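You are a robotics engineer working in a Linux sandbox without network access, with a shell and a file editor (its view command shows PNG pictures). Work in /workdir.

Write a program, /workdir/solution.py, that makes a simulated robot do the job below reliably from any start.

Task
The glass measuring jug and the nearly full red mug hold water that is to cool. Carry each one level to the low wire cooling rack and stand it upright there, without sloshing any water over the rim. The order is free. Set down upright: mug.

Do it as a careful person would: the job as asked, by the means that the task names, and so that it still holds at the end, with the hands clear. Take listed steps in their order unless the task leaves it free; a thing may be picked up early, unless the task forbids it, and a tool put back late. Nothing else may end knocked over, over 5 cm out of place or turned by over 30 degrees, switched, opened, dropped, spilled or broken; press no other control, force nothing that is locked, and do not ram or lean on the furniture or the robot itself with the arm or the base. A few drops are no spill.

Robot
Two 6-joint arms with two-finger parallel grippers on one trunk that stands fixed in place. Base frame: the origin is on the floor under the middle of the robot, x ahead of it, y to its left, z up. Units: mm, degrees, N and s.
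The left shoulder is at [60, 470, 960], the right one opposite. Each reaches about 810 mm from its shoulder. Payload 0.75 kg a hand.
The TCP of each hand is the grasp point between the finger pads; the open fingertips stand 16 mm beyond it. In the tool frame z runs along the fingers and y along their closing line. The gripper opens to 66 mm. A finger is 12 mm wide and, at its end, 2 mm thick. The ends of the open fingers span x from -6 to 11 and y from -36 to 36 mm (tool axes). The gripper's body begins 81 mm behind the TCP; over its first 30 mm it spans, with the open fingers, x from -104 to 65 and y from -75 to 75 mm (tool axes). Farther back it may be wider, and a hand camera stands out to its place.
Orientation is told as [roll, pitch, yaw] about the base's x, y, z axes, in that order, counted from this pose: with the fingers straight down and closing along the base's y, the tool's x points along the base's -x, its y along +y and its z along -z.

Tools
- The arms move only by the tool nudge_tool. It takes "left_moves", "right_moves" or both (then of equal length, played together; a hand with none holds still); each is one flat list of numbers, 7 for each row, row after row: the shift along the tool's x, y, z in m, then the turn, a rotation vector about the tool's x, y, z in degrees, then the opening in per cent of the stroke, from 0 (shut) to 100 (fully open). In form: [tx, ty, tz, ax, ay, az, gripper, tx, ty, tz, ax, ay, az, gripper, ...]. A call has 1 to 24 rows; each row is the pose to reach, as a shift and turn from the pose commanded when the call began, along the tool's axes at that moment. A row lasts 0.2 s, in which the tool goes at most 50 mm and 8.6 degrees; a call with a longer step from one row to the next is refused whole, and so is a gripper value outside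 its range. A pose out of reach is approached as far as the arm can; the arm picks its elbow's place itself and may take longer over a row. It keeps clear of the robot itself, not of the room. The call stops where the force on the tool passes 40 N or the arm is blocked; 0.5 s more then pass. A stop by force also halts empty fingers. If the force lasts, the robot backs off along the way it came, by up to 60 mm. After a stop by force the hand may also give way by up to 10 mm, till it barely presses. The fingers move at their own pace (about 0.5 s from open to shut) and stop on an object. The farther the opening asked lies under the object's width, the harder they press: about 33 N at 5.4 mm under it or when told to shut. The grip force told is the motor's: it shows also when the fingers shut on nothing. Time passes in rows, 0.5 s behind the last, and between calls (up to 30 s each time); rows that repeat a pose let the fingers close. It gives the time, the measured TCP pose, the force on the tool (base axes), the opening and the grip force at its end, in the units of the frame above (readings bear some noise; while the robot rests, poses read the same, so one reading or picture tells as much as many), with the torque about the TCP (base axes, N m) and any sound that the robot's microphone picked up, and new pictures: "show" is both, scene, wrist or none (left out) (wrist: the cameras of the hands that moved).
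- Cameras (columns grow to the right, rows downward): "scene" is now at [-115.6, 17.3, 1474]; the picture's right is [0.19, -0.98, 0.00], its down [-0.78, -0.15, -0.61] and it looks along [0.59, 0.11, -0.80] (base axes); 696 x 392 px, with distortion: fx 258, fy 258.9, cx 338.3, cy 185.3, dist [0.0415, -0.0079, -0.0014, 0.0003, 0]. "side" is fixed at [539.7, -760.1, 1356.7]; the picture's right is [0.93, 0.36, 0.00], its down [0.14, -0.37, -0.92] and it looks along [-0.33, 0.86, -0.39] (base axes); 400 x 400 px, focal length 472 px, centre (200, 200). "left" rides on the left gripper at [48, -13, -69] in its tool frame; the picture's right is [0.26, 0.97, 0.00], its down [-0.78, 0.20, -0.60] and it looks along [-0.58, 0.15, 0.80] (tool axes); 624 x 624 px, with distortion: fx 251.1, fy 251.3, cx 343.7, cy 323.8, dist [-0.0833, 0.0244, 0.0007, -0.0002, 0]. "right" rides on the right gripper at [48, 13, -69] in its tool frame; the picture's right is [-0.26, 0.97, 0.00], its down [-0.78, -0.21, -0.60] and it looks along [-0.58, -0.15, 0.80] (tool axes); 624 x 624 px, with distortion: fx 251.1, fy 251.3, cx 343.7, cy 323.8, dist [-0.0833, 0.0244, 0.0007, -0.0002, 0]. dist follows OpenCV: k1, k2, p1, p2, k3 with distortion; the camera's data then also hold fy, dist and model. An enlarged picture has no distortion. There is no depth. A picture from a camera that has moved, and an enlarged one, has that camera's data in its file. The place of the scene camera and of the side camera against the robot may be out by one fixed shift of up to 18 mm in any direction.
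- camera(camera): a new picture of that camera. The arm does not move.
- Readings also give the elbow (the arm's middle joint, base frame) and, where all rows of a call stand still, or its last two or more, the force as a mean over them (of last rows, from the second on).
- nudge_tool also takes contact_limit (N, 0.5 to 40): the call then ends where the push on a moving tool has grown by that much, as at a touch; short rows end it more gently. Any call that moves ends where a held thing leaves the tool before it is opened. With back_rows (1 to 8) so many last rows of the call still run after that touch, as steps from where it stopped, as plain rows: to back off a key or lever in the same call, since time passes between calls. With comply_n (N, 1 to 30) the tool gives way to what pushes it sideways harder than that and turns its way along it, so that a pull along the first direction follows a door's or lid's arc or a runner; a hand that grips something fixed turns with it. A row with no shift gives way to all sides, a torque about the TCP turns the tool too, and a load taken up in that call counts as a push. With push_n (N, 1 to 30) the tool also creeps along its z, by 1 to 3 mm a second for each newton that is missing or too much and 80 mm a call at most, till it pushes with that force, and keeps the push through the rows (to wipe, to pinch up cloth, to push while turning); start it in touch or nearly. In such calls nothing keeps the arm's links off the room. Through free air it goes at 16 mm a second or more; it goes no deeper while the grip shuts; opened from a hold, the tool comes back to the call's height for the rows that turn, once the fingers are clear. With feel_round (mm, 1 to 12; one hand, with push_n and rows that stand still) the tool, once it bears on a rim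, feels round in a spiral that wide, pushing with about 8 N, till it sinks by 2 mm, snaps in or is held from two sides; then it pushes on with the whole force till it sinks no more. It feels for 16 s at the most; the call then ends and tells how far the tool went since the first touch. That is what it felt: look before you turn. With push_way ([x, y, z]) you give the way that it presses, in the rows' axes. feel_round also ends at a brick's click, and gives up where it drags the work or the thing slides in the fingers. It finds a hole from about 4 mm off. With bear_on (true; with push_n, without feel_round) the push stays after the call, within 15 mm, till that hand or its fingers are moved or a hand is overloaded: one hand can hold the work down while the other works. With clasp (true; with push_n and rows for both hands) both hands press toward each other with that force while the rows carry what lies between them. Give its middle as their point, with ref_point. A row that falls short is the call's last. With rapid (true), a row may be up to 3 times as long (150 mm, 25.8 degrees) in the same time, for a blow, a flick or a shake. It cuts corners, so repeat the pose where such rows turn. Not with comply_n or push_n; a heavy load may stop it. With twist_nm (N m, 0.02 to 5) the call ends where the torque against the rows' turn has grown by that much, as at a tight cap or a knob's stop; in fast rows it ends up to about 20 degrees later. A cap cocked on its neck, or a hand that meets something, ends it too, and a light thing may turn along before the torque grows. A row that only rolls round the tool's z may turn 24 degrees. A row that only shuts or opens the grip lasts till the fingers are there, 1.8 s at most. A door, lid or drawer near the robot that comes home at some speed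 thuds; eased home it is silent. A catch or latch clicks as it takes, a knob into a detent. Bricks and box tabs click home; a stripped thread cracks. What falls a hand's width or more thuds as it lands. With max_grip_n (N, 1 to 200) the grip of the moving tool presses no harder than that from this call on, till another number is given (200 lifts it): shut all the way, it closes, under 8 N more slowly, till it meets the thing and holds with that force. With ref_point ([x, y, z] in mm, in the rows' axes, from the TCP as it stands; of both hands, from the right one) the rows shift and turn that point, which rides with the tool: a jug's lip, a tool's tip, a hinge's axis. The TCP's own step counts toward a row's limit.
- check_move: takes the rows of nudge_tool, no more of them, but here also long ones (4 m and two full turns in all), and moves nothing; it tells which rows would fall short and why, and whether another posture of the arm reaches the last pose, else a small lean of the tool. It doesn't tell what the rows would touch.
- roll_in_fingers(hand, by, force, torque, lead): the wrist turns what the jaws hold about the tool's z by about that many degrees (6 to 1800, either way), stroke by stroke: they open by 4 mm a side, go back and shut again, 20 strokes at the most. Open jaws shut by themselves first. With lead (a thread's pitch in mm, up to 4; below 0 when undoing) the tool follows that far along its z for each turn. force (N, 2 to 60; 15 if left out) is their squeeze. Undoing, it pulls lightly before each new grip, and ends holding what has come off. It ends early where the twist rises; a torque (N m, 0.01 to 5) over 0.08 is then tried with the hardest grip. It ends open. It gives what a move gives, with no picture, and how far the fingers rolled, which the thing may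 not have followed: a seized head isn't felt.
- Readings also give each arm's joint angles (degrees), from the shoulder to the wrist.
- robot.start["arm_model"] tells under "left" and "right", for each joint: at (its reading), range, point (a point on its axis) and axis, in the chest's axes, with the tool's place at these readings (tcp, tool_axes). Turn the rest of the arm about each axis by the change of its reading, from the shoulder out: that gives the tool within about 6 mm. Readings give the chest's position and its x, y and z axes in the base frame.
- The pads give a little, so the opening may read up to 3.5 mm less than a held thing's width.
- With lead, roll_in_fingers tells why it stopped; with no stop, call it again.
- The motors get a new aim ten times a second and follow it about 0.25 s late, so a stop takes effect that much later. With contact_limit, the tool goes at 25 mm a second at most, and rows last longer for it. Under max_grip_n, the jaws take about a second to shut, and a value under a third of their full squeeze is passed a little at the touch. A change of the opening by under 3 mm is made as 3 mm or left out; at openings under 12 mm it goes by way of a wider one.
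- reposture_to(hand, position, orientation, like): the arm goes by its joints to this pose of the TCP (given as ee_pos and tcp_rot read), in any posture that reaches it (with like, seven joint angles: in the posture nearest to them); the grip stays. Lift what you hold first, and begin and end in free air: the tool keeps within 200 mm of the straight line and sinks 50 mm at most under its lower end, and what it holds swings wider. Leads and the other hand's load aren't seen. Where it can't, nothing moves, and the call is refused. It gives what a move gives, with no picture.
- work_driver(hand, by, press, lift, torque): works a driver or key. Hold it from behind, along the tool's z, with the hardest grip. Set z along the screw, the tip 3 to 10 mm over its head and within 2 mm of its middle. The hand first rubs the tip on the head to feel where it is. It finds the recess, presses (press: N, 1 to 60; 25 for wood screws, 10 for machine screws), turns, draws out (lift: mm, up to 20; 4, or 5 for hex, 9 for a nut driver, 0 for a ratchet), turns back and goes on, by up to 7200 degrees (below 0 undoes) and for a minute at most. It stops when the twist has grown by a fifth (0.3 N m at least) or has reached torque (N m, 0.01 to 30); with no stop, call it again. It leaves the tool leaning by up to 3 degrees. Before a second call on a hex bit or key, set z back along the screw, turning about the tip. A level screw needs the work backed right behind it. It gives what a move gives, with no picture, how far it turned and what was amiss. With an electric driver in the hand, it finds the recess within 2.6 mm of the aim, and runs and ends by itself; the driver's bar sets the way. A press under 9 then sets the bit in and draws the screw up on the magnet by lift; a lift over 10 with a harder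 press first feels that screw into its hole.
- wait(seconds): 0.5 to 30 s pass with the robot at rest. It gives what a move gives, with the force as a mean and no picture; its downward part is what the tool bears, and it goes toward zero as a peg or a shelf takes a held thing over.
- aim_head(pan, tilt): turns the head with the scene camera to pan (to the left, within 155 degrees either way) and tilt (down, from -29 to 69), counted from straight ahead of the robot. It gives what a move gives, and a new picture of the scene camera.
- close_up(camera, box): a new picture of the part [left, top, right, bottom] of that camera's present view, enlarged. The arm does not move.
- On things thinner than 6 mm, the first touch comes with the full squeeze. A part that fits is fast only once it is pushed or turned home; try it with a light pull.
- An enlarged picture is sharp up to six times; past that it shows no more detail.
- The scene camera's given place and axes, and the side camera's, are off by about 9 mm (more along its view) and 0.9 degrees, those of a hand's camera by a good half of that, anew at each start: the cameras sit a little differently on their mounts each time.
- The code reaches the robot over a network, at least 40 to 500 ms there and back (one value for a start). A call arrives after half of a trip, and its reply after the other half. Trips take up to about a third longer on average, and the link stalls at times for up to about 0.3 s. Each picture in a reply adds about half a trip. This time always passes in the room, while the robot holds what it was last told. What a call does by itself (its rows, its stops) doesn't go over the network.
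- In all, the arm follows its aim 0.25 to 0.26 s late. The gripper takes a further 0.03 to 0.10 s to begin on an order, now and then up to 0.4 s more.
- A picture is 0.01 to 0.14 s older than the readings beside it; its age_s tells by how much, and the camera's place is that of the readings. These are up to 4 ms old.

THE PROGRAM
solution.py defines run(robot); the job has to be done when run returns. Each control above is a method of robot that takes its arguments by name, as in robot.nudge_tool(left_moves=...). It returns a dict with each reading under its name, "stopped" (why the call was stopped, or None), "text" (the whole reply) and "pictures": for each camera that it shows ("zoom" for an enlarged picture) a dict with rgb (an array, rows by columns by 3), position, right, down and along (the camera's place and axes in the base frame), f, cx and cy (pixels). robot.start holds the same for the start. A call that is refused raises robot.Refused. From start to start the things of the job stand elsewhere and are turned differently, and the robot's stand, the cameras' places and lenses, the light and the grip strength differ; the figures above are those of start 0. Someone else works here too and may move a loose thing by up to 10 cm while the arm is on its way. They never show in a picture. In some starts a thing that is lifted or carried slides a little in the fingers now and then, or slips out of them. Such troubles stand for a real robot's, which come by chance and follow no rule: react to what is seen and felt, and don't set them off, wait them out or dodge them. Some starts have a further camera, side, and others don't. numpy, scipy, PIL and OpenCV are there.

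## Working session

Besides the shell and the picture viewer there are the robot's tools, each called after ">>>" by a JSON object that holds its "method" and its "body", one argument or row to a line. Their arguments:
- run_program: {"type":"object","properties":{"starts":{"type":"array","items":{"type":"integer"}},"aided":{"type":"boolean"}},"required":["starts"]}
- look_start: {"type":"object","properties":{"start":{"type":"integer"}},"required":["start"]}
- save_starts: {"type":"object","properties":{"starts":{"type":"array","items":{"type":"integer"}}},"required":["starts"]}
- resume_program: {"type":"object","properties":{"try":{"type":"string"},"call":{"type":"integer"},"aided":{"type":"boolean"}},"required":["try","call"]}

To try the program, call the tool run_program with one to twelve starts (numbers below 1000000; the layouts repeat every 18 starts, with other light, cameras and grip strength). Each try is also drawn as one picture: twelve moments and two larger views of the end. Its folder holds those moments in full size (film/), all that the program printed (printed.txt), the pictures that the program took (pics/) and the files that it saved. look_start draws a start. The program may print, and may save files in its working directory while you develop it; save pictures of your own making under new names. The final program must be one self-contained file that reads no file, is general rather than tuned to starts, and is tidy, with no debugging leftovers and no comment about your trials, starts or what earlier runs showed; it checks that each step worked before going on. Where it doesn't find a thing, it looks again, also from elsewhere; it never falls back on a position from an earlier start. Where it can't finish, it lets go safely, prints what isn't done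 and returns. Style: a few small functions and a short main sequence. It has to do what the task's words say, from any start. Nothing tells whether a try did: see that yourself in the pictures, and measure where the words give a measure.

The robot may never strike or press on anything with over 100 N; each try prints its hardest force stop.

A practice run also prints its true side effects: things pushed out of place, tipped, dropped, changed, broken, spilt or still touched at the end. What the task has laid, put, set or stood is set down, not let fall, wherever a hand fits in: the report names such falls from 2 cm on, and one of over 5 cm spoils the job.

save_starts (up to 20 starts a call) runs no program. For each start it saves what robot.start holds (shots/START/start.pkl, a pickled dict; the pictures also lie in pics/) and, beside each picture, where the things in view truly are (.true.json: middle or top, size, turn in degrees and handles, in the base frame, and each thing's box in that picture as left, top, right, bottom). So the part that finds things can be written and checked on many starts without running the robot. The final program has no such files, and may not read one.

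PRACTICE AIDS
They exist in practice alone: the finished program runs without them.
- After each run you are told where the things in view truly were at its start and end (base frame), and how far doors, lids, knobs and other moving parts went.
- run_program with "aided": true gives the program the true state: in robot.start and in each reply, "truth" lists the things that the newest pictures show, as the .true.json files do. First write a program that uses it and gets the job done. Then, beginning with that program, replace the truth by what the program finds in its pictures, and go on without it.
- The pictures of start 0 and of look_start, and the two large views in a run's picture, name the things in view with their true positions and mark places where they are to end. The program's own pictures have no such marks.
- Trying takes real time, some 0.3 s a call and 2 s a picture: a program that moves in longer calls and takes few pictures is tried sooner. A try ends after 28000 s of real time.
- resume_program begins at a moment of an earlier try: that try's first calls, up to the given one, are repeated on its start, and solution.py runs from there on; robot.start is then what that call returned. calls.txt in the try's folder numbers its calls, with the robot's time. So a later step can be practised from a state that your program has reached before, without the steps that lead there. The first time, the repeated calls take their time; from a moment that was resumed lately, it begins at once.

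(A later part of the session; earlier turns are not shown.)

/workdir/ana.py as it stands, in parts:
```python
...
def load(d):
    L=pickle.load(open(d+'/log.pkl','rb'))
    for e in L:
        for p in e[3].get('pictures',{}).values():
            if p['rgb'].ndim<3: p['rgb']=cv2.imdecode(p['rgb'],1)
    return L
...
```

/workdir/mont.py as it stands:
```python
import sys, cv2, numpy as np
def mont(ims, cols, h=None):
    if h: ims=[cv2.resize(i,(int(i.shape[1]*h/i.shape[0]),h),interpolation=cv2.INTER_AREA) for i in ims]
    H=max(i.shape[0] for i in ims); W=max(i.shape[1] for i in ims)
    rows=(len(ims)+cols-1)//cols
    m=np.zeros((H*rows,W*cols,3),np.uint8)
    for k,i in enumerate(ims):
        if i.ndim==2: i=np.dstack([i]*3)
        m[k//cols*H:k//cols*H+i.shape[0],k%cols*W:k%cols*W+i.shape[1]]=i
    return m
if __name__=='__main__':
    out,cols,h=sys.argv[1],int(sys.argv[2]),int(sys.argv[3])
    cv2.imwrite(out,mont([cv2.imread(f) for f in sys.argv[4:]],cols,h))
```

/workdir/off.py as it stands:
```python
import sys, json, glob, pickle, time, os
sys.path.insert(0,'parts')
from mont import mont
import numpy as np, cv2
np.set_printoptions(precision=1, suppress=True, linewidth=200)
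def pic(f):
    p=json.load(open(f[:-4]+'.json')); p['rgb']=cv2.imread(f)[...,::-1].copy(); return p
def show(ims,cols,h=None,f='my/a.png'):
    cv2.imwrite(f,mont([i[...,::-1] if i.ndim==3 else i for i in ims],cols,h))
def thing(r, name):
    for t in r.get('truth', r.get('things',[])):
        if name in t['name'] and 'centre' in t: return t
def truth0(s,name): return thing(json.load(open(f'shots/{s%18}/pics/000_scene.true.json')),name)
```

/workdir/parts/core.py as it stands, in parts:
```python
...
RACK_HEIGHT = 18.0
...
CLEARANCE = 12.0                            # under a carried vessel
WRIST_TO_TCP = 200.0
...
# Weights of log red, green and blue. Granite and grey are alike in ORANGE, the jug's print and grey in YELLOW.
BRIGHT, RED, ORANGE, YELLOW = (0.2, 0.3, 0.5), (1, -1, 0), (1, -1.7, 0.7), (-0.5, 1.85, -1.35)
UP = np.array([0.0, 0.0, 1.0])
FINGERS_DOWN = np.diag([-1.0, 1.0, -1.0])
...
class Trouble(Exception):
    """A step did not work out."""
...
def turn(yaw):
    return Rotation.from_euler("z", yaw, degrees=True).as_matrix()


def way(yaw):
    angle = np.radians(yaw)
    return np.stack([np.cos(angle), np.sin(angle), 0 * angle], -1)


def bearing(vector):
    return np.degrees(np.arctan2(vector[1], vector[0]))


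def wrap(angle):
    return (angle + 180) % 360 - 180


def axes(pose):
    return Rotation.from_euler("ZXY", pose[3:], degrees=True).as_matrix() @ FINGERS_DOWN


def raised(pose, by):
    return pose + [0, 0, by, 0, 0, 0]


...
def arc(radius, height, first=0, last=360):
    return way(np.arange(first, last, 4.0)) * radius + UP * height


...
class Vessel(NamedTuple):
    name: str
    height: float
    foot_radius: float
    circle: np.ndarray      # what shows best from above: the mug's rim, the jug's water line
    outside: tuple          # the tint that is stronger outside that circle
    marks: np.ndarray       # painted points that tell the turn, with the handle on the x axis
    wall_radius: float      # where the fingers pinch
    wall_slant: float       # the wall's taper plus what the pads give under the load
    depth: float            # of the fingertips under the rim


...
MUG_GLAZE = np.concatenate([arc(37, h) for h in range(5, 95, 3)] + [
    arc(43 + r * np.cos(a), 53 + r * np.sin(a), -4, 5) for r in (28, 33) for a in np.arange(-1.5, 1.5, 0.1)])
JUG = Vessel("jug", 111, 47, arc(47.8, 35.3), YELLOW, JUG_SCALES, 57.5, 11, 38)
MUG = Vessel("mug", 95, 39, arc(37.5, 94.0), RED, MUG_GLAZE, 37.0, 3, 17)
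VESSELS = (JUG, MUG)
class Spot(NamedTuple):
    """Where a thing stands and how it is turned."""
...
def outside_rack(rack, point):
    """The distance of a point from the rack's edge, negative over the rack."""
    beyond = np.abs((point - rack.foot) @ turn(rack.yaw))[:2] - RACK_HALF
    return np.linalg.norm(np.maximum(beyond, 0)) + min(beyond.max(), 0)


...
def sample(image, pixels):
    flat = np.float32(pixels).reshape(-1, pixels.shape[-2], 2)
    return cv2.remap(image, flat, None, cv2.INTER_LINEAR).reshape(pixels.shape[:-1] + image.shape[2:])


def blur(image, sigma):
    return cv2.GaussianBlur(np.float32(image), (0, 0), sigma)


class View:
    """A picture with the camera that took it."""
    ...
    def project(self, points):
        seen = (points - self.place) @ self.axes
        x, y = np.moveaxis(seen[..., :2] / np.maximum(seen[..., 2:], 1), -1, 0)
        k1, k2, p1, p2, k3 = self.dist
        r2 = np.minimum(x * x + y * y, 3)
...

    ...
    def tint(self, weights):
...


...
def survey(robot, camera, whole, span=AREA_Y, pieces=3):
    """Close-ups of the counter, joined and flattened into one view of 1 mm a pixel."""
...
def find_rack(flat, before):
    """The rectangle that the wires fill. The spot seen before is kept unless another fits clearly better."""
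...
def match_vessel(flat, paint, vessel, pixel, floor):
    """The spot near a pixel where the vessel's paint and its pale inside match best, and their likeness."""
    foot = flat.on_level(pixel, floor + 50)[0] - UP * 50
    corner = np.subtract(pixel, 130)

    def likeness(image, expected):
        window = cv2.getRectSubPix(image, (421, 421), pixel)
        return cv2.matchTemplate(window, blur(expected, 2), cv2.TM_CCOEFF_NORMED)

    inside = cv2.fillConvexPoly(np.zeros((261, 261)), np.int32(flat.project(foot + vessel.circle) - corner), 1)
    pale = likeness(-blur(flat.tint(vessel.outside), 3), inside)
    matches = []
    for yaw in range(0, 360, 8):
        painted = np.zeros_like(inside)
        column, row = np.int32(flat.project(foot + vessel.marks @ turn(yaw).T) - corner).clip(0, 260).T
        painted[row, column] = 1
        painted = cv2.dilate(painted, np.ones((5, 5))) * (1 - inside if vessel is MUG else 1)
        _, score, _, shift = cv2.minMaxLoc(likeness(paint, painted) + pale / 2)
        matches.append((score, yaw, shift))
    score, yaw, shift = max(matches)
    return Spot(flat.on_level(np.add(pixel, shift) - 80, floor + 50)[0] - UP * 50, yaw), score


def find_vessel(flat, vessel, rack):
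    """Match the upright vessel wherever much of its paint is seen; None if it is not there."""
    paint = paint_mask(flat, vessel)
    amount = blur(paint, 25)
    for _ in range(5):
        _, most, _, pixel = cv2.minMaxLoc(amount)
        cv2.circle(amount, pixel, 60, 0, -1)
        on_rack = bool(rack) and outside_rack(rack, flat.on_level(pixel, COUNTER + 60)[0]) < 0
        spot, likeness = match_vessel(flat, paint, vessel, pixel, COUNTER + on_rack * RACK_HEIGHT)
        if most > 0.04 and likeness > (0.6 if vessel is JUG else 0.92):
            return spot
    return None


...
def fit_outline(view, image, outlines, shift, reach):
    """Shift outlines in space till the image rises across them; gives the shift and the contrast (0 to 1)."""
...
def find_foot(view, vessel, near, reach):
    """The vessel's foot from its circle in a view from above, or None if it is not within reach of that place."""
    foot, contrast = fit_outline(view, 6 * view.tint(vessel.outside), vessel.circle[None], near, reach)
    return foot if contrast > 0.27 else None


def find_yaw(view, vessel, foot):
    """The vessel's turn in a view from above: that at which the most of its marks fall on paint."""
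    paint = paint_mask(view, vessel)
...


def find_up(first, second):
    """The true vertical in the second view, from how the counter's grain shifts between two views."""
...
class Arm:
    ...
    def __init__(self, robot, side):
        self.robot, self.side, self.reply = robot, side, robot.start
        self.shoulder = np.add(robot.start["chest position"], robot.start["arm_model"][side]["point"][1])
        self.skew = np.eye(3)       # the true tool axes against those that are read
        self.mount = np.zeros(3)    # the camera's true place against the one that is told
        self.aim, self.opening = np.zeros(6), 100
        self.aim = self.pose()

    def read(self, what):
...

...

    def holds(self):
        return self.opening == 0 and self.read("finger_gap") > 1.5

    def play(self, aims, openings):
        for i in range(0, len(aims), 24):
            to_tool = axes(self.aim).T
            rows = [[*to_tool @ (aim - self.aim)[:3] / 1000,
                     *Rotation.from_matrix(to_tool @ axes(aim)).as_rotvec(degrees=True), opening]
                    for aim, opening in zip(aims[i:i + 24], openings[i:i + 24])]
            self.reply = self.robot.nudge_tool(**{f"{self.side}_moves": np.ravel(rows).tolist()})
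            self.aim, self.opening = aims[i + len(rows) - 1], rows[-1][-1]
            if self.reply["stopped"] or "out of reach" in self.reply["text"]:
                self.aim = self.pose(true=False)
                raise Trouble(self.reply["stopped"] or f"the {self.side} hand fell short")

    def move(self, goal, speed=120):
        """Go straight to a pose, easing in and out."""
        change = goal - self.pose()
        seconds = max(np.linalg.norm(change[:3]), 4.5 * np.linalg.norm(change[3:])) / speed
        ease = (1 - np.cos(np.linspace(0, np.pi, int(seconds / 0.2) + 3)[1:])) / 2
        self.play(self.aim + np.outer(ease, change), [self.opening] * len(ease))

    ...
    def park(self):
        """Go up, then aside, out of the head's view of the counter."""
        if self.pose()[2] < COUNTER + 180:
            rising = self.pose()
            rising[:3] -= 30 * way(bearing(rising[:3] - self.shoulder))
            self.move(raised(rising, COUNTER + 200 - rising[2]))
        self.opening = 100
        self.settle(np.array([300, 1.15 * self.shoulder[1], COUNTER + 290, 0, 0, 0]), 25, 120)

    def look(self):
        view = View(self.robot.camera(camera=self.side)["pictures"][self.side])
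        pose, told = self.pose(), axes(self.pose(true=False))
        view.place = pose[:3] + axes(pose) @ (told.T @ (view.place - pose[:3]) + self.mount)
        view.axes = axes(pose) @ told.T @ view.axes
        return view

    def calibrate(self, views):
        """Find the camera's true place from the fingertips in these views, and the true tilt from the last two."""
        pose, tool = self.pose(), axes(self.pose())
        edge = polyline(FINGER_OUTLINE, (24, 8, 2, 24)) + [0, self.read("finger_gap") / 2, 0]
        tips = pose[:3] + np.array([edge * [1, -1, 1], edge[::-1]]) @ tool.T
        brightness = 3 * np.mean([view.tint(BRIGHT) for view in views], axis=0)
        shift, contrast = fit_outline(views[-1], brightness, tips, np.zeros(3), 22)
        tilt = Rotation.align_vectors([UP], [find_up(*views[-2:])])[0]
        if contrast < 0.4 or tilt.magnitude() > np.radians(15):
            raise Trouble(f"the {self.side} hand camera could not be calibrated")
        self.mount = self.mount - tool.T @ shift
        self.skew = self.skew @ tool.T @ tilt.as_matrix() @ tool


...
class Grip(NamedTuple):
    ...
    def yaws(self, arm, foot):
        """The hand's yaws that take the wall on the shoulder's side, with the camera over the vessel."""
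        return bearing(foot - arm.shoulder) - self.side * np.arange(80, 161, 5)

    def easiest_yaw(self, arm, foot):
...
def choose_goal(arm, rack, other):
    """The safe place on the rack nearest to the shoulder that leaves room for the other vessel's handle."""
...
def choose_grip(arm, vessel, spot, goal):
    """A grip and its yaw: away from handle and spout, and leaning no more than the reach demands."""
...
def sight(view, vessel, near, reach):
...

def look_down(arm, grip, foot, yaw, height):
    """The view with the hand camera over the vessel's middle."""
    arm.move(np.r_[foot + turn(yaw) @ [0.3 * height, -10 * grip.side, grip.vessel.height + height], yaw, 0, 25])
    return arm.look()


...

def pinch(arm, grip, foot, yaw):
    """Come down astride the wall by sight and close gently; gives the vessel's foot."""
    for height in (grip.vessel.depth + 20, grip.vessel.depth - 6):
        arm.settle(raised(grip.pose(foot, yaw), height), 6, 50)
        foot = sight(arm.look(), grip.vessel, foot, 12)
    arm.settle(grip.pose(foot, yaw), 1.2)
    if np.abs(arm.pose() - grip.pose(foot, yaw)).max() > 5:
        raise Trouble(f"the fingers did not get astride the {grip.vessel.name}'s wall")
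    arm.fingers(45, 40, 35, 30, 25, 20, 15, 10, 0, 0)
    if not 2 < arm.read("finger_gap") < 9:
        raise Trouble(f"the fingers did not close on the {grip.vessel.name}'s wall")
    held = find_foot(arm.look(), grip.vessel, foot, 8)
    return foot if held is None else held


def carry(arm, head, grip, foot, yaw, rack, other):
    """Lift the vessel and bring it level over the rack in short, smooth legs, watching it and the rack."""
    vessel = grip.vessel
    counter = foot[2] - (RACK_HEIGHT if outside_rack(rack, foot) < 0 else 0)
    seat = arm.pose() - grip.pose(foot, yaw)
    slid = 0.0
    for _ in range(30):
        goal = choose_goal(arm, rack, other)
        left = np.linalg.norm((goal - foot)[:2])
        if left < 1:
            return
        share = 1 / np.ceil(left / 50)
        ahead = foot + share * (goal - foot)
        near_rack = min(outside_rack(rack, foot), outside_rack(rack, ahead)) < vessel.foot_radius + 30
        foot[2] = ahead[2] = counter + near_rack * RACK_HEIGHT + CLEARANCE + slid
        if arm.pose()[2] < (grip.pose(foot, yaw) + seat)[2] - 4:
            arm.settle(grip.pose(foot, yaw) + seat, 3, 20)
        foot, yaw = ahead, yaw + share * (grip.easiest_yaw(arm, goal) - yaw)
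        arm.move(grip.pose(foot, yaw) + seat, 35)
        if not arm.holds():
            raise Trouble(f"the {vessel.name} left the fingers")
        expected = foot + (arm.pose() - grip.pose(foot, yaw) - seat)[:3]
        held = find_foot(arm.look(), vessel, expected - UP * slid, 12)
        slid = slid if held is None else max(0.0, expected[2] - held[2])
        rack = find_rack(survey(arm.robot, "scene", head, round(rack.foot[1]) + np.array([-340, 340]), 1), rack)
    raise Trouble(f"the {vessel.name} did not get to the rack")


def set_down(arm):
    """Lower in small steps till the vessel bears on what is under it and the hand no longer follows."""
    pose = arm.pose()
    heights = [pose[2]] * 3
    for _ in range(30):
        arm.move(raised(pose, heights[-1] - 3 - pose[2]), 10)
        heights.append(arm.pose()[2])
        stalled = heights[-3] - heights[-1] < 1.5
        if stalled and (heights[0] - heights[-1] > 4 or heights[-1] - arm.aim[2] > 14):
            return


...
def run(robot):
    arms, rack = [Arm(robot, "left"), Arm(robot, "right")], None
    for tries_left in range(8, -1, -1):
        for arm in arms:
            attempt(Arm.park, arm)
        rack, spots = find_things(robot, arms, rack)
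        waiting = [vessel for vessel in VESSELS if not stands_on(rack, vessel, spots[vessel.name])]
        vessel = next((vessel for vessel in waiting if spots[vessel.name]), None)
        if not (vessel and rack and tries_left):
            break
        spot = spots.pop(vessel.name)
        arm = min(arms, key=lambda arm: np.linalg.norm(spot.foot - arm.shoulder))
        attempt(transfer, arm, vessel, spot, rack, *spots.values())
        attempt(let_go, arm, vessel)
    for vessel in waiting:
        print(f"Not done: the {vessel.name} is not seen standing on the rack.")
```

View /workdir/my/a.png

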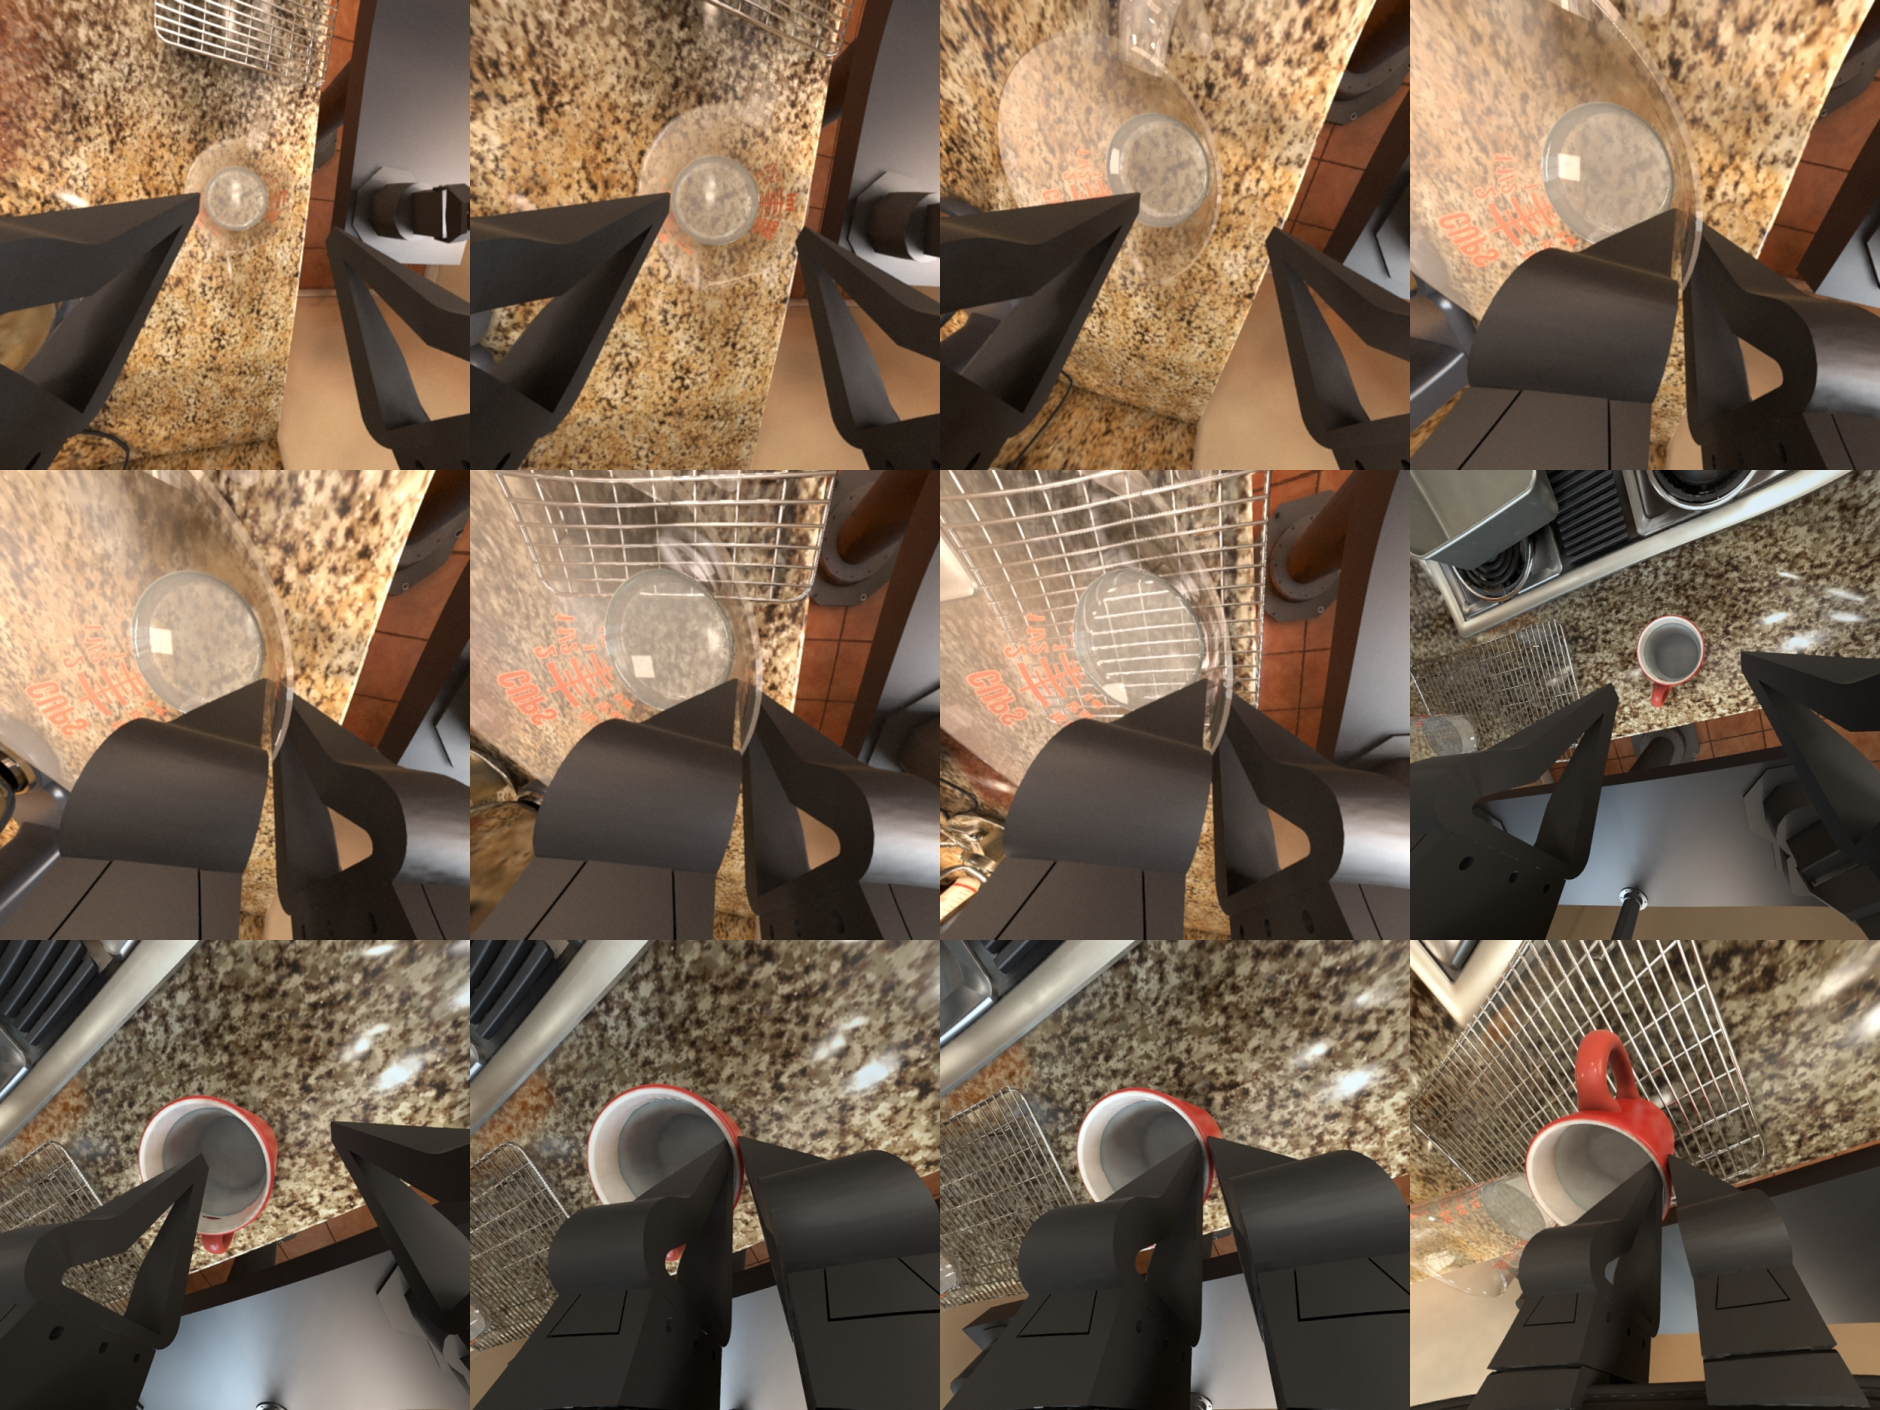

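```bash
cd /workdir && cat > lg.py <<'EOF'
from off import *
from core import *
def looks(d, side):
    """(stack, View, reply, truth) for each hand-camera picture"""
    L=pickle.load(open(d+'/log.pkl','rb')); files=sorted(glob.glob(f'{d}/pics/*_{side}.png'))[1:]
    C=[(st,r) for n,st,kw,r in L if n=='camera' and kw['camera']==side]
    return [(st,View(pic(f)),r,thing(r,'jug' if side=='left' else 'mug')) for (st,r),f in zip(C,files)]
EOF
cat > t7.py <<'EOF'
from lg import *
np.set_printoptions(precision=3)
M=[];N=[]
for d in ('runs/010_start0','runs/010_start3'):
    for st,v,r,t in looks(d,'left')[1:]:
        if 'viewpoints' in st: continue
        foot=np.array(t['centre'])+20*way(t['yaw'])-55*UP
        best=max((fit_outline(v,25*v.tint(w),JUG.circle[None],foot,20) for w in ((1,-.3,-.7),)),key=lambda f:f[1])
        line=v.project(JUG.circle+best[0]); ac=np.gradient(line,axis=0)[:,::-1]*[-1,1]; ac*=1.5/np.linalg.norm(ac,axis=1,keepdims=True)
        Lg=blur(np.log(v.rgb+8.),1)
        D=sample(Lg,line+ac)-sample(Lg,line-ac); ok=sample(Lg,line)[:,0]>np.log(100)
        M.append(D[ok]); 
        for k in (-8,-5,5,8): N.append((sample(Lg,line+(k+1)*ac)-sample(Lg,line+(k-1)*ac))[ok])
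        print(st[-2],(best[0]-foot).round(1),round(best[1],2),np.median(D[ok],0))
M=np.concatenate(M);N=np.concatenate(N)
rng=np.random.default_rng(0); W=rng.normal(size=(20000,3)); W/=np.linalg.norm(W,axis=1,keepdims=True)
sc=np.array([np.tanh(M@w/np.median(np.abs(N@w))/2).mean() for w in W]); 
for i in np.argsort(-sc)[:4]: print(W[i],sc[i],np.median(M@W[i]),np.median(np.abs(N@W[i])))
for w in (YELLOW,(1,0,-1),RED): w=np.array(w)/np.linalg.norm(w); print(w,np.tanh(M@w/np.median(np.abs(N@w))/2).mean())
EOF
python3 t7.py; cat > t8.py <<'EOF'
from lg import *
for d in sys.argv[1:]:
  for side in ('left','right'):
    L=[l for l in looks(d,side) if 'viewpoints' not in l[0]]
    for a,b in zip(L[2:],L[3:]):
        if np.linalg.norm(a[1].place-b[1].place)<15: continue
        try: n=find_up(a[1],b[1])
        except Trouble as e: print(side,b[0][-2],'few'); continue
        r=b[2]; az=bearing(np.array(r[side+'_ee_pos'])-[60,470 if side=='left' else -470,0]); yaw=r[side+'_tcp_rot'][2]
        print(side,b[0][-2],'rel',round(wrap(yaw-az)),'arm frame',np.degrees(n@turn(az))[:2],'tool frame',np.degrees(n@turn(yaw))[:2],'tilt',b[3]['tilt'])
EOF
python3 t8.py runs/010_start{0,3}
```

```text
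look_down [7.6 3.4 3.6] 0.99 [ 0.015 -0.091 -0.196]
look_down [7.  4.2 3.2] 0.99 [ 0.016 -0.089 -0.193]
look_down [2.2 4.2 2.2] 0.99 [ 0.018 -0.076 -0.178]
inspect [2.2 4.2 2. ] 0.99 [ 0.021 -0.076 -0.182]
pinch [-0.8  2.2  7.8] 0.93 [ 0.038 -0.034 -0.133]
pinch [-2.   2.   7.6] 0.88 [ 0.045 -0.032 -0.122]
pinch [-4.8  0.4  8.8] 0.74 [ 0.088  0.015 -0.05 ]
carry [-3.8 -1.   9. ] 0.74 [ 0.077  0.003 -0.074]
carry [-3.6 -2.4  8.4] 0.71 [ 0.051 -0.023 -0.089]
carry [-4.6 -2.8 10.4] 0.71 [ 0.047 -0.028 -0.097]
carry [-3.6 -4.6  9. ] 0.68 [ 0.017 -0.025 -0.083]
carry [-3.4 -5.2  9. ] 0.63 [ 0.033 -0.015 -0.042]
carry [-4.4 -7.   9.2] 0.59 [ 0.055 -0.004 -0.035]
carry [-5.4 -7.8  8.4] 0.61 [ 0.01  -0.031 -0.086]
look_down [1.2 9.  1.6] 1.0 [ 0.091 -0.017 -0.134]
look_down [1.6 9.8 0.8] 0.99 [ 0.087 -0.011 -0.136]
look_down [2.8 7.6 2.6] 1.0 [ 0.1   -0.005 -0.138]
inspect [3.  7.2 2. ] 1.0 [ 0.098 -0.011 -0.142]
pinch [ 7.8  3.  11.8] 0.92 [ 0.088  0.035 -0.034]
pinch [ 8.   2.2 11.6] 0.88 [ 0.071  0.002 -0.078]
pinch [ 9.  -0.2  9.2] 0.7 [ 0.047 -0.04  -0.109]
carry [ 8.4 -0.6 10. ] 0.7 [ 0.064  0.015 -0.042]
carry [ 7.  -2.4  9.6] 0.67 [ 0.079  0.    -0.073]
carry [ 6.4 -3.6 10.4] 0.68 [ 0.006 -0.055 -0.099]
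carry [ 5.6 -3.8 10.8] 0.6 [ 0.019 -0.055 -0.121]
carry [ 3.4 -3.6 11.4] 0.57 [-0.01  -0.057 -0.115]
carry [ 4.8 -6.2  7.2] 0.54 [ 0.015 -0.036 -0.056]
carry [ 5.8 -7.8  4.8] 0.53 [ 0.007 -0.055 -0.088]
[ 0.795 -0.591 -0.138] 0.9702623022349057 0.06630539564658988 0.007956827323631517
[ 0.786 -0.606 -0.123] 0.9702600896526657 0.06445844530388864 0.0077429418151699556
[ 0.758 -0.651 -0.051] 0.9701801676054826 0.05681122992861444 0.0070061706190332855
[ 0.795 -0.588 -0.151] 0.9699261762503232 0.06741083155458587 0.00804358915320192
[-0.213  0.789 -0.576] 0.808765684660219
[ 0.707  0.    -0.707] 0.9501743949815146
[ 0.707 -0.707  0.   ] 0.9582781897812704Traceback (most recent call last):
  File "/workdir/t8.py", line 9, in <module>
    r=b[2]; az=bearing(np.array(r[side+'_ee_pos'])-[60,470 if side=='left' else -470,0]); yaw=r[side+'_tcp_rot'][2]
                                ~^^^^^^^^^^^^^^^^
KeyError: 'left_ee_pos'
```

```bash
cd /workdir && python3 - <<'EOF'
s=open('lg.py').read()
s=s.replace("    C=[(st,r) for n,st,kw,r in L if n=='camera' and kw['camera']==side]\n","""    C=[];last={}
    for n,st,kw,r in L:
        last={**last,**r}
        if n=='camera' and kw['camera']==side: C.append((st,last))
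""")
open('lg.py','w').write(s)
EOF
python3 t8.py runs/010_start{0,3}
```

```text
left look_down rel 78 arm frame [-2.7 -1. ] tool frame [-1.5  2.4] tilt 0
left pinch rel 77 arm frame [-2.3 -1.8] tool frame [-2.3  1.8] tilt 0
left pinch rel 77 arm frame [0.8 3.4] tool frame [3.5 0. ] tilt 0
left pinch rel 76 arm frame [-2.1 -1.9] tool frame [-2.3  1.6] tilt 2
left carry rel 80 arm frame [-2.7 -1.7] tool frame [-2.1  2.4] tilt 2
left carry rel 85 arm frame [-2.3 -1.9] tool frame [-2.1  2.2] tilt 2
left carry rel 90 arm frame [-2.4 -2.2] tool frame [-2.2  2.4] tilt 2
left carry rel 94 arm frame [-2.1 -1.6] tool frame [-1.4  2.2] tilt 4
left carry rel 98 arm frame [-2.2 -2.5] tool frame [-2.1  2.5] tilt 3
left carry few
left carry few
right look_down rel 139 arm frame [2.2 0.6] tool frame [-1.3 -1.9] tilt 0
right pinch rel 142 arm frame [2.4 0.5] tool frame [-1.6 -1.9] tilt 0
right pinch rel 143 arm frame [0.6 2.2] tool frame [ 0.8 -2.1] tilt 0
right carry rel 143 arm frame [2.4 0.5] tool frame [-1.6 -1.8] tilt 3
right carry rel 144 arm frame [2.5 0.6] tool frame [-1.7 -2. ] tilt 4
left look_down rel 119 arm frame [ 0.7 -2.1] tool frame [-2.2  0.4] tilt 0
left pinch rel 127 arm frame [ 0.  -2.4] tool frame [-1.9  1.4] tilt 0
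left pinch rel 127 arm frame [-0.3  1. ] tool frame [ 1.  -0.3] tilt 0
left pinch rel 127 arm frame [-2.7 -1.4] tool frame [0.5 3. ] tilt 1
left carry rel 126 arm frame [ 0.2 -2.6] tool frame [-2.2  1.4] tilt 2
left carry rel 124 arm frame [-0.3 -2.3] tool frame [-1.7  1.5] tilt 2
left carry rel 123 arm frame [-0.1 -1.9] tool frame [-1.6  1.1] tilt 3
left carry rel 119 arm frame [-0.7 -1.7] tool frame [-1.2  1.5] tilt 2
left carry rel 116 arm frame [ 0.4 -1.6] tool frame [-1.7  0.3] tilt 2
left carry few
left carry few
right look_down rel 150 arm frame [-1.6 -7.7] tool frame [-2.4  7.5] tilt 0
right pinch rel 157 arm frame [-0.7 -6.2] tool frame [-1.8  5.9] tilt 0
right pinch rel 155 arm frame [-0.4 -6.2] tool frame [-2.2  5.8] tilt 0
right pinch rel 154 arm frame [-4.7 -6.7] tool frame [1.3 8.1] tilt 2
right carry rel 145 arm frame [-0.7 -6.2] tool frame [-2.9  5.5] tilt 2
right carry rel 135 arm frame [-1.2 -6.3] tool frame [-3.6  5.3] tilt 4
right carry rel 125 arm frame [-1.1 -6.1] tool frame [-4.4  4.4] tilt 5
right carry rel 116 arm frame [-1.1 -5.9] tool frame [-4.8  3.6] tilt 6
right carry rel 108 arm frame [-1.3 -6. ] tool frame [-5.3  3. ] tilt 6
```

```bash
cd /workdir && python3 - <<'EOF'
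s=open('parts/core.py').read()
def rep(a,b,n=1):
    global s
    assert a in s, a
    s=s.replace(a,b) if n==0 else s.replace(a,b,n)
def between(a,b,new):
    global s
    i=s.index(a); j=s.index(b,i); s=s[:i]+new+s[j:]
rep("(1, -1, 0), (1, -1.7","(1, -0.75, -0.25), (1, -1.7")
rep("    outside: tuple          # the tint that is stronger outside that circle\n","")
rep("# what shows best from above: the mug's rim, the jug's water line","# pale inside, redder outside: the mug's rim, the jug's water line")
rep("35.3), YELLOW,","35.3),"); rep("94.0), RED,","94.0),")
rep("np.arange(first, last, 4.0)","np.arange(first, last, 3.0)"); rep("-4, 5) for r","-3, 4) for r")
rep("    pale = likeness(-blur(flat.tint(vessel.outside), 3), inside)\n","    water = likeness(-blur(flat.tint(YELLOW), 3), inside) if vessel is JUG else 0\n")
rep("+ pale / 2","+ water / 2")
rep("likeness > (0.6 if vessel is JUG else 0.92)","likeness > (0.6 if vessel is JUG else 0.88)")
rep("    foot, contrast = fit_outline(view, 6 * view.tint(vessel.outside), vessel.circle[None], near, reach)\n    return foot if contrast > 0.27 else None",
    "    gain = 25 if vessel is JUG else 6\n    foot, contrast = fit_outline(view, gain * view.tint(RED), vessel.circle[None], near, reach)\n    return foot if contrast > 0.45 else None")
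rep('''def raised(pose, by):''','''def with_axes(pose, tool):
    """That pose with these tool axes, its angles changed as little as can be."""
    angles = Rotation.from_matrix(tool @ FINGERS_DOWN).as_euler("ZXY", degrees=True)
    return pose + np.r_[0, 0, 0, wrap(angles - pose[3:])]


def raised(pose, by):''')
between("        self.skew = np.eye(3)","    def holds(self):",'''        self.skew = np.eye(3)       # the hand's true tilt against its reading; it goes round with the arm
        self.mount = np.zeros(3)    # the camera's true place against the one that is told, in tool axes
        self.aim, self.opening = np.zeros(6), 100
        self.aim = self.reading()

    def read(self, what):
        return np.array(self.reply[f"{self.side}_{what}"])

    def reading(self):
        tool = Rotation.from_euler("xyz", self.read("tcp_rot"), degrees=True).as_matrix() @ FINGERS_DOWN
        return with_axes(np.r_[self.read("ee_pos"), self.aim[3:]], tool)

    def heading(self, point):
        return bearing(point[:3] - self.shoulder)

    def skew_at(self, pose):
        return turn(self.heading(pose)) @ self.skew @ turn(-self.heading(pose))

    def pose(self):
        reading = self.reading()
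        return with_axes(reading, self.skew_at(reading) @ axes(reading))

    def as_read(self, pose):
        return with_axes(pose, self.skew_at(pose).T @ axes(pose))

    def stretch(self, pose):
        return np.linalg.norm(pose[:3] - WRIST_TO_TCP * axes(pose)[:, 2] @ self.skew_at(pose) - self.shoulder)

''')
rep("self.aim = self.pose(true=False)","self.aim = self.reading()")
rep("        change = goal - self.pose()\n","        change = self.as_read(goal) - self.reading()\n")
rep("axes(self.pose(true=False))","axes(self.reading())")
rep("        tilt = Rotation.align_vectors([UP], [find_up(*views[-2:])])[0]","        tilt = Rotation.align_vectors([UP], [find_up(*views[-2:]) @ turn(self.heading(pose))])[0]")
rep("        self.skew = self.skew @ tool.T @ tilt.as_matrix() @ tool","        self.skew = tilt.as_matrix() @ self.skew")
rep("way(bearing(rising[:3] - self.shoulder))","way(self.heading(rising))")
rep("return bearing(foot - arm.shoulder) -","return arm.heading(foot) -")
between("def look_down(","def pinch(",'''def look_down(arm, grip, foot, yaw, back, height):
    """The view with the hand camera about over the vessel."""
    arm.move(np.r_[foot + turn(yaw) @ [back, -10 * grip.side, grip.vessel.height + height], yaw, 0, 22])
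    return arm.look()


def inspect(arm, vessel, spot, goal):
    """Look at the vessel from above, choose the grip and calibrate the hand in the posture for it."""
    parked = arm.look()
    grip, yaw = choose_grip(arm, vessel, spot, goal)
    view = look_down(arm, grip, spot.foot, yaw, 40, 135)
    foot = sight(view, vessel, spot.foot, (80, 80, 16))
    grip, yaw = choose_grip(arm, vessel, Spot(foot, find_yaw(view, vessel, foot)), goal)
    arm.calibrate([parked, look_down(arm, grip, foot, yaw, 70, 115), look_down(arm, grip, foot, yaw, 15, 60)])
    return grip, sight(arm.look(), vessel, foot, (50, 50, 30)), yaw


''')
between("def carry(","def set_down(",'''def check_hold(arm, vessel, foot):
    """Make sure that the vessel still hangs in the fingers with its foot at that place."""
    if not arm.holds():
        raise Trouble(f"the {vessel.name} left the fingers")
    seen = find_foot(arm.look(), vessel, foot - 10 * UP, (12, 12, 16))
    if seen is not None and seen[2] < foot[2] - vessel.depth / 4:
        raise Trouble(f"the {vessel.name} slid {foot[2] - seen[2]:.0f} mm in the fingers")


def track_rack(robot, head, rack):
    return find_rack(survey(robot, "scene", head, round(rack.foot[1]) + np.array([-400, 400]), 1), rack)


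def carry(arm, head, grip, foot, yaw, rack, other):
    """Bring the vessel level and low to the rack's edge, then up and over it, watching it and the rack."""
    counter = foot[2] - (RACK_HEIGHT if outside_rack(rack, foot) < 0 else 0)
    seat = arm.pose() - grip.pose(foot, yaw)
    travelled = True
    for _ in range(40):
        rack = track_rack(arm.robot, head, rack) if travelled else rack
        goal = choose_goal(arm, rack, other)
        left = np.linalg.norm((goal - foot)[:2])
        if left < 1:
            return
        room = outside_rack(rack, foot) - grip.vessel.foot_radius - 35
        foot[2] = goal[2] = counter + CLEARANCE + (RACK_HEIGHT if room < 15 else 0)
        travelled = arm.pose()[2] > (grip.pose(foot, yaw) + seat)[2] - 3
        if travelled:
            share = 1 if room < 15 else min(room, 80) / left
            foot, yaw = foot + share * (goal - foot), yaw + share * (grip.easiest_yaw(arm, goal) - yaw)
        arm.move(grip.pose(foot, yaw) + seat, 50 if travelled else 25)
        check_hold(arm, grip.vessel, foot + (arm.pose() - grip.pose(foot, yaw) - seat)[:3])
    raise Trouble(f"the {grip.vessel.name} did not get to the rack")


''')
rep("range(8, -1, -1)","range(12, -1, -1)")
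rep('''    for _ in range(30):
        arm.move(raised(pose, heights[-1] - 3 - pose[2]), 10)''','''    for step in [9] + [3] * 30:
        arm.move(raised(pose, heights[-1] - step - pose[2]), 15)''')
open('parts/core.py','w').write(s)
EOF
cat parts/core.py parts/devlog.py > solution.py; python3 -c "import solution" && rm -f notes.txt
cat > summ.py <<'EOF'
from off import *
import re
for d in sys.argv[1:]:
    L=pickle.load(open(d+'/log.pkl','rb')); o=[d.split('/')[-1]]
    for side,name,h in (('left','jug',965),('right','mug',957)):
        T=[(st,thing(r,name),r) for n,st,kw,r in L if n=='nudge_tool' and side+'_moves' in kw and ('carry' in st or 'set_down' in st)]
        o+=[name,'tilt',max([t['tilt'] for _,t,_ in T if t] or [-1]),'z',[int(t['centre'][2]-h) for st,t,_ in T if t and 'carry' in st]]
    o+=['Fmax',round(max(np.linalg.norm(r[s+'_contact_force']) for n,st,kw,r in L if n=='nudge_tool' for s in ('left','right')))]
    print(*o)
EOF
```

```text
(no output)
```

>>> {"method": "run_program", "body": {
  "starts": [0,1,2,4,5,6],
  "aided": true
}}

```text
start 0: the program ran to its end; ended at 156 s after 121 calls; force stops 0; side effects: none; picture: runs/011_start0/film.png
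truly, at the start (base frame, mm): glass measuring jug middle [439.0, 465.0, 965.0], turned 78.0 degrees; cooling rack top [429.0, 82.0, 928.0], turned -94.0 degrees; mug middle [408.0, -295.0, 957.0], turned 147.0 degrees; cooling rack middle [429.0, 82.0, 919.0], turned -94.0 degrees
truly, at the end (base frame, mm): glass measuring jug middle [390.0, 181.0, 983.0], turned 66.0 degrees; cooling rack top [429.0, 82.0, 928.0], turned -94.0 degrees; mug middle [356.0, -12.0, 975.0], turned 176.0 degrees
truly, parts that move: stand mixer whisk turns from 0 (shut) to 360 (open) degrees: 0 at the start, 0 to 0 on the way, 0 at the end; stand mixer speed dial turns from 0 (shut) to 180 (open) degrees: 0 at the start, 0 to 0 on the way, 0 at the end; near left burner knob turns from 0 (shut) to 200 (open) degrees: 0 at the start, 0 to 0 on the way, 0 at the end; near right burner knob turns from 0 (shut) to 200 (open) degrees: 0 at the start, 0 to 0 on the way, 0 at the end

start 1: the program ran to its end; ended at 146 s after 105 calls; force stops 0; side effects: none; picture: runs/011_start1/film.png
truly, at the start (base frame, mm): glass measuring jug middle [365.0, 503.0, 965.0], turned 108.0 degrees; cooling rack top [374.0, 133.0, 928.0], turned -85.0 degrees; mug middle [440.0, -171.0, 957.0], turned -123.0 degrees; cooling rack middle [374.0, 133.0, 919.0], turned -85.0 degrees; near left burner knob middle [621.0, -569.0, 926.0], turned to 0.0 degrees (shut 0.0, open 200.0); milk pan middle [710.0, -365.0, 973.0], turned 45.0 degrees
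truly, at the end (base frame, mm): glass measuring jug middle [291.0, 219.0, 983.0], turned 77.0 degrees; cooling rack top [374.0, 133.0, 928.0], turned -85.0 degrees; mug middle [312.0, 13.0, 975.0], turned -100.0 degrees; clear bowl cover middle [710.0, 641.0, 1142.0], turned -90.0 degrees; near left burner knob middle [621.0, -569.0, 926.0], turned to 0.0 degrees (shut 0.0, open 200.0); stand mixer whisk middle [710.0, 647.0, 1314.0], turned to 0.0 degrees (shut 0.0, open 360.0)
truly, parts that move: near left burner knob turns from 0 (shut) to 200 (open) degrees: 0 at the start, 0 to 0 on the way, 0 at the end; stand mixer whisk turns from 0 (shut) to 360 (open) degrees: 0 at the start, 0 to 0 on the way, 0 at the end; stand mixer speed dial turns from 0 (shut) to 180 (open) degrees: 0 at the start, 0 to 0 on the way, 0 at the end

start 2: the program ran to its end; ended at 241 s after 150 calls; force stops 0; side effects: none; picture: runs/011_start2/film.png
truly, at the start (base frame, mm): glass measuring jug middle [373.0, 383.0, 965.0], turned -104.0 degrees; cooling rack top [436.0, -29.0, 928.0], turned 103.0 degrees; mug middle [524.0, -373.0, 957.0], turned 170.0 degrees; cooling rack middle [436.0, -29.0, 919.0], turned 103.0 degrees
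truly, at the end (base frame, mm): glass measuring jug middle [372.0, 83.0, 983.0], turned -108.0 degrees; cooling rack top [436.0, -29.0, 928.0], turned 103.0 degrees; mug middle [396.0, -140.0, 975.0], turned 172.0 degrees
truly, parts that move: stand mixer whisk turns from 0 (shut) to 360 (open) degrees: 0 at the start, 0 to 0 on the way, 0 at the end; near left burner knob turns from 0 (shut) to 200 (open) degrees: 0 at the start, 0 to 0 on the way, 0 at the end; near right burner knob turns from 0 (shut) to 200 (open) degrees: 0 at the start, 0 to 0 on the way, 0 at the end; far right burner knob turns from 0 (shut) to 200 (open) degrees: 0 at the start, 0 to 0 on the way, 0 at the end
transfer: the jug slid 11 mm in the fingers

start 4: the program ran to its end; ended at 157 s after 104 calls; force stops 0; side effects: none; picture: runs/011_start4/film.png
truly, at the start (base frame, mm): glass measuring jug middle [480.0, 365.0, 965.0], turned 160.0 degrees; cooling rack top [450.0, 0.0, 928.0], turned -90.0 degrees; mug middle [370.0, -313.0, 957.0], turned -171.0 degrees; cooling rack middle [450.0, 0.0, 919.0], turned -90.0 degrees
truly, at the end (base frame, mm): glass measuring jug middle [399.0, 107.0, 983.0], turned 82.0 degrees; cooling rack top [450.0, 0.0, 928.0], turned -90.0 degrees; mug middle [395.0, -75.0, 975.0], turned -176.0 degrees
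truly, parts that move: stand mixer whisk turns from 0 (shut) to 360 (open) degrees: 0 at the start, 0 to 0 on the way, 0 at the end; near left burner knob turns from 0 (shut) to 200 (open) degrees: 0 at the start, 0 to 0 on the way, 0 at the end

start 5: the program ran to its end; ended at 266 s after 150 calls; force stops 0; side effects: none; picture: runs/011_start5/film.png
truly, at the start (base frame, mm): glass measuring jug middle [429.0, 334.0, 965.0], turned 162.0 degrees; cooling rack top [392.0, 9.0, 928.0], turned -95.0 degrees; mug middle [449.0, -438.0, 957.0], turned -159.0 degrees; cooling rack middle [392.0, 9.0, 919.0], turned -95.0 degrees
truly, at the end (base frame, mm): glass measuring jug middle [429.0, 334.0, 965.0], turned 162.0 degrees; cooling rack top [392.0, 9.0, 928.0], turned -95.0 degrees; mug middle [449.0, -438.0, 957.0], turned -159.0 degrees; clear bowl cover middle [710.0, 541.0, 1142.0], turned -90.0 degrees; stand mixer whisk middle [710.0, 547.0, 1314.0], turned to 0.0 degrees (shut 0.0, open 360.0); stand mixer speed dial middle [655.0, 762.0, 1080.0], turned to 0.0 degrees (shut 0.0, open 180.0); near left burner knob middle [621.0, -669.0, 926.0], turned to 0.0 degrees (shut 0.0, open 200.0); steel mixer bowl middle [718.0, 516.0, 1029.0], turned -71.0 degrees
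truly, parts that move: stand mixer whisk turns from 0 (shut) to 360 (open) degrees: 0 at the start, 0 to 0 on the way, 0 at the end; stand mixer speed dial turns from 0 (shut) to 180 (open) degrees: 0 at the start, 0 to 0 on the way, 0 at the end; near left burner knob turns from 0 (shut) to 200 (open) degrees: 0 at the start, 0 to 0 on the way, 0 at the end
transfer: the left hand fell short
transfer: the left hand fell short
transfer: the left hand fell short
transfer: the left hand fell short
transfer: the left hand fell short
transfer: the left hand fell short
transfer: the left hand fell short
transfer: the left hand fell short
transfer: the left hand fell short
transfer: the left hand fell short
transfer: the left hand fell short
transfer: the left hand fell short
Not done: the jug is not seen standing on the rack.
Not done: the mug is not seen standing on the rack.

start 6: the program ran to its end; ended at 471 s after 300 calls; force stops 0; side effects: none; picture: runs/011_start6/film.png
truly, at the start (base frame, mm): glass measuring jug middle [390.0, 424.0, 965.0], turned 9.0 degrees; cooling rack top [469.0, 24.0, 928.0], turned 93.0 degrees; mug middle [408.0, -329.0, 957.0], turned -89.0 degrees; cooling rack middle [469.0, 24.0, 919.0], turned 93.0 degrees
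truly, at the end (base frame, mm): glass measuring jug middle [418.0, 111.0, 983.0], turned 10.0 degrees; cooling rack top [469.0, 24.0, 928.0], turned 93.0 degrees; mug middle [408.0, -329.0, 957.0], turned -89.0 degrees; cooling rack middle [469.0, 24.0, 919.0], turned 93.0 degrees
truly, parts that move: stand mixer whisk turns from 0 (shut) to 360 (open) degrees: 0 at the start, 0 to 0 on the way, 0 at the end; stand mixer speed dial turns from 0 (shut) to 180 (open) degrees: 0 at the start, 0 to 0 on the way, 0 at the end
transfer: the left hand fell short
transfer: the left hand fell short
transfer: the left hand fell short
transfer: the left hand fell short
transfer: the left hand fell short
transfer: the left hand fell short
transfer: the left hand fell short
transfer: the left hand fell short
transfer: the left hand fell short
transfer: the left hand fell short
transfer: the left hand fell short
Not done: the jug is not seen standing on the rack.
Not done: the mug is not seen standing on the rack.
```

```bash
cd /workdir; python3 summ.py runs/011_*
```

```text
011_start0 jug tilt 6 z [6, 10, 11, 15, 12, 23, 29, 43] mug tilt 3 z [2, 11, 17, 11, 25, 25, 26, 32, 43] Fmax 30
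011_start1 jug tilt 4 z [4, 11, 17, 16, 28, 33, 34] mug tilt 4 z [2, 8, 10, 10, 27, 27, 41] Fmax 29
011_start2 jug tilt 6 z [7, 11, 15, 6, 18, 26, 34, 43] mug tilt 4 z [7, 14, 6, 24, 31, 50] Fmax 26
011_start4 jug tilt 6 z [2, 10, 11, 10, 27, 34, 49, 48] mug tilt 3 z [5, 11, 13, 27, 25] Fmax 29
011_start5 jug tilt -1 z [] mug tilt -1 z [] Fmax 21
011_start6 jug tilt 4 z [4, 12, 19, 14, 30, 32] mug tilt -1 z [] Fmax 23
```

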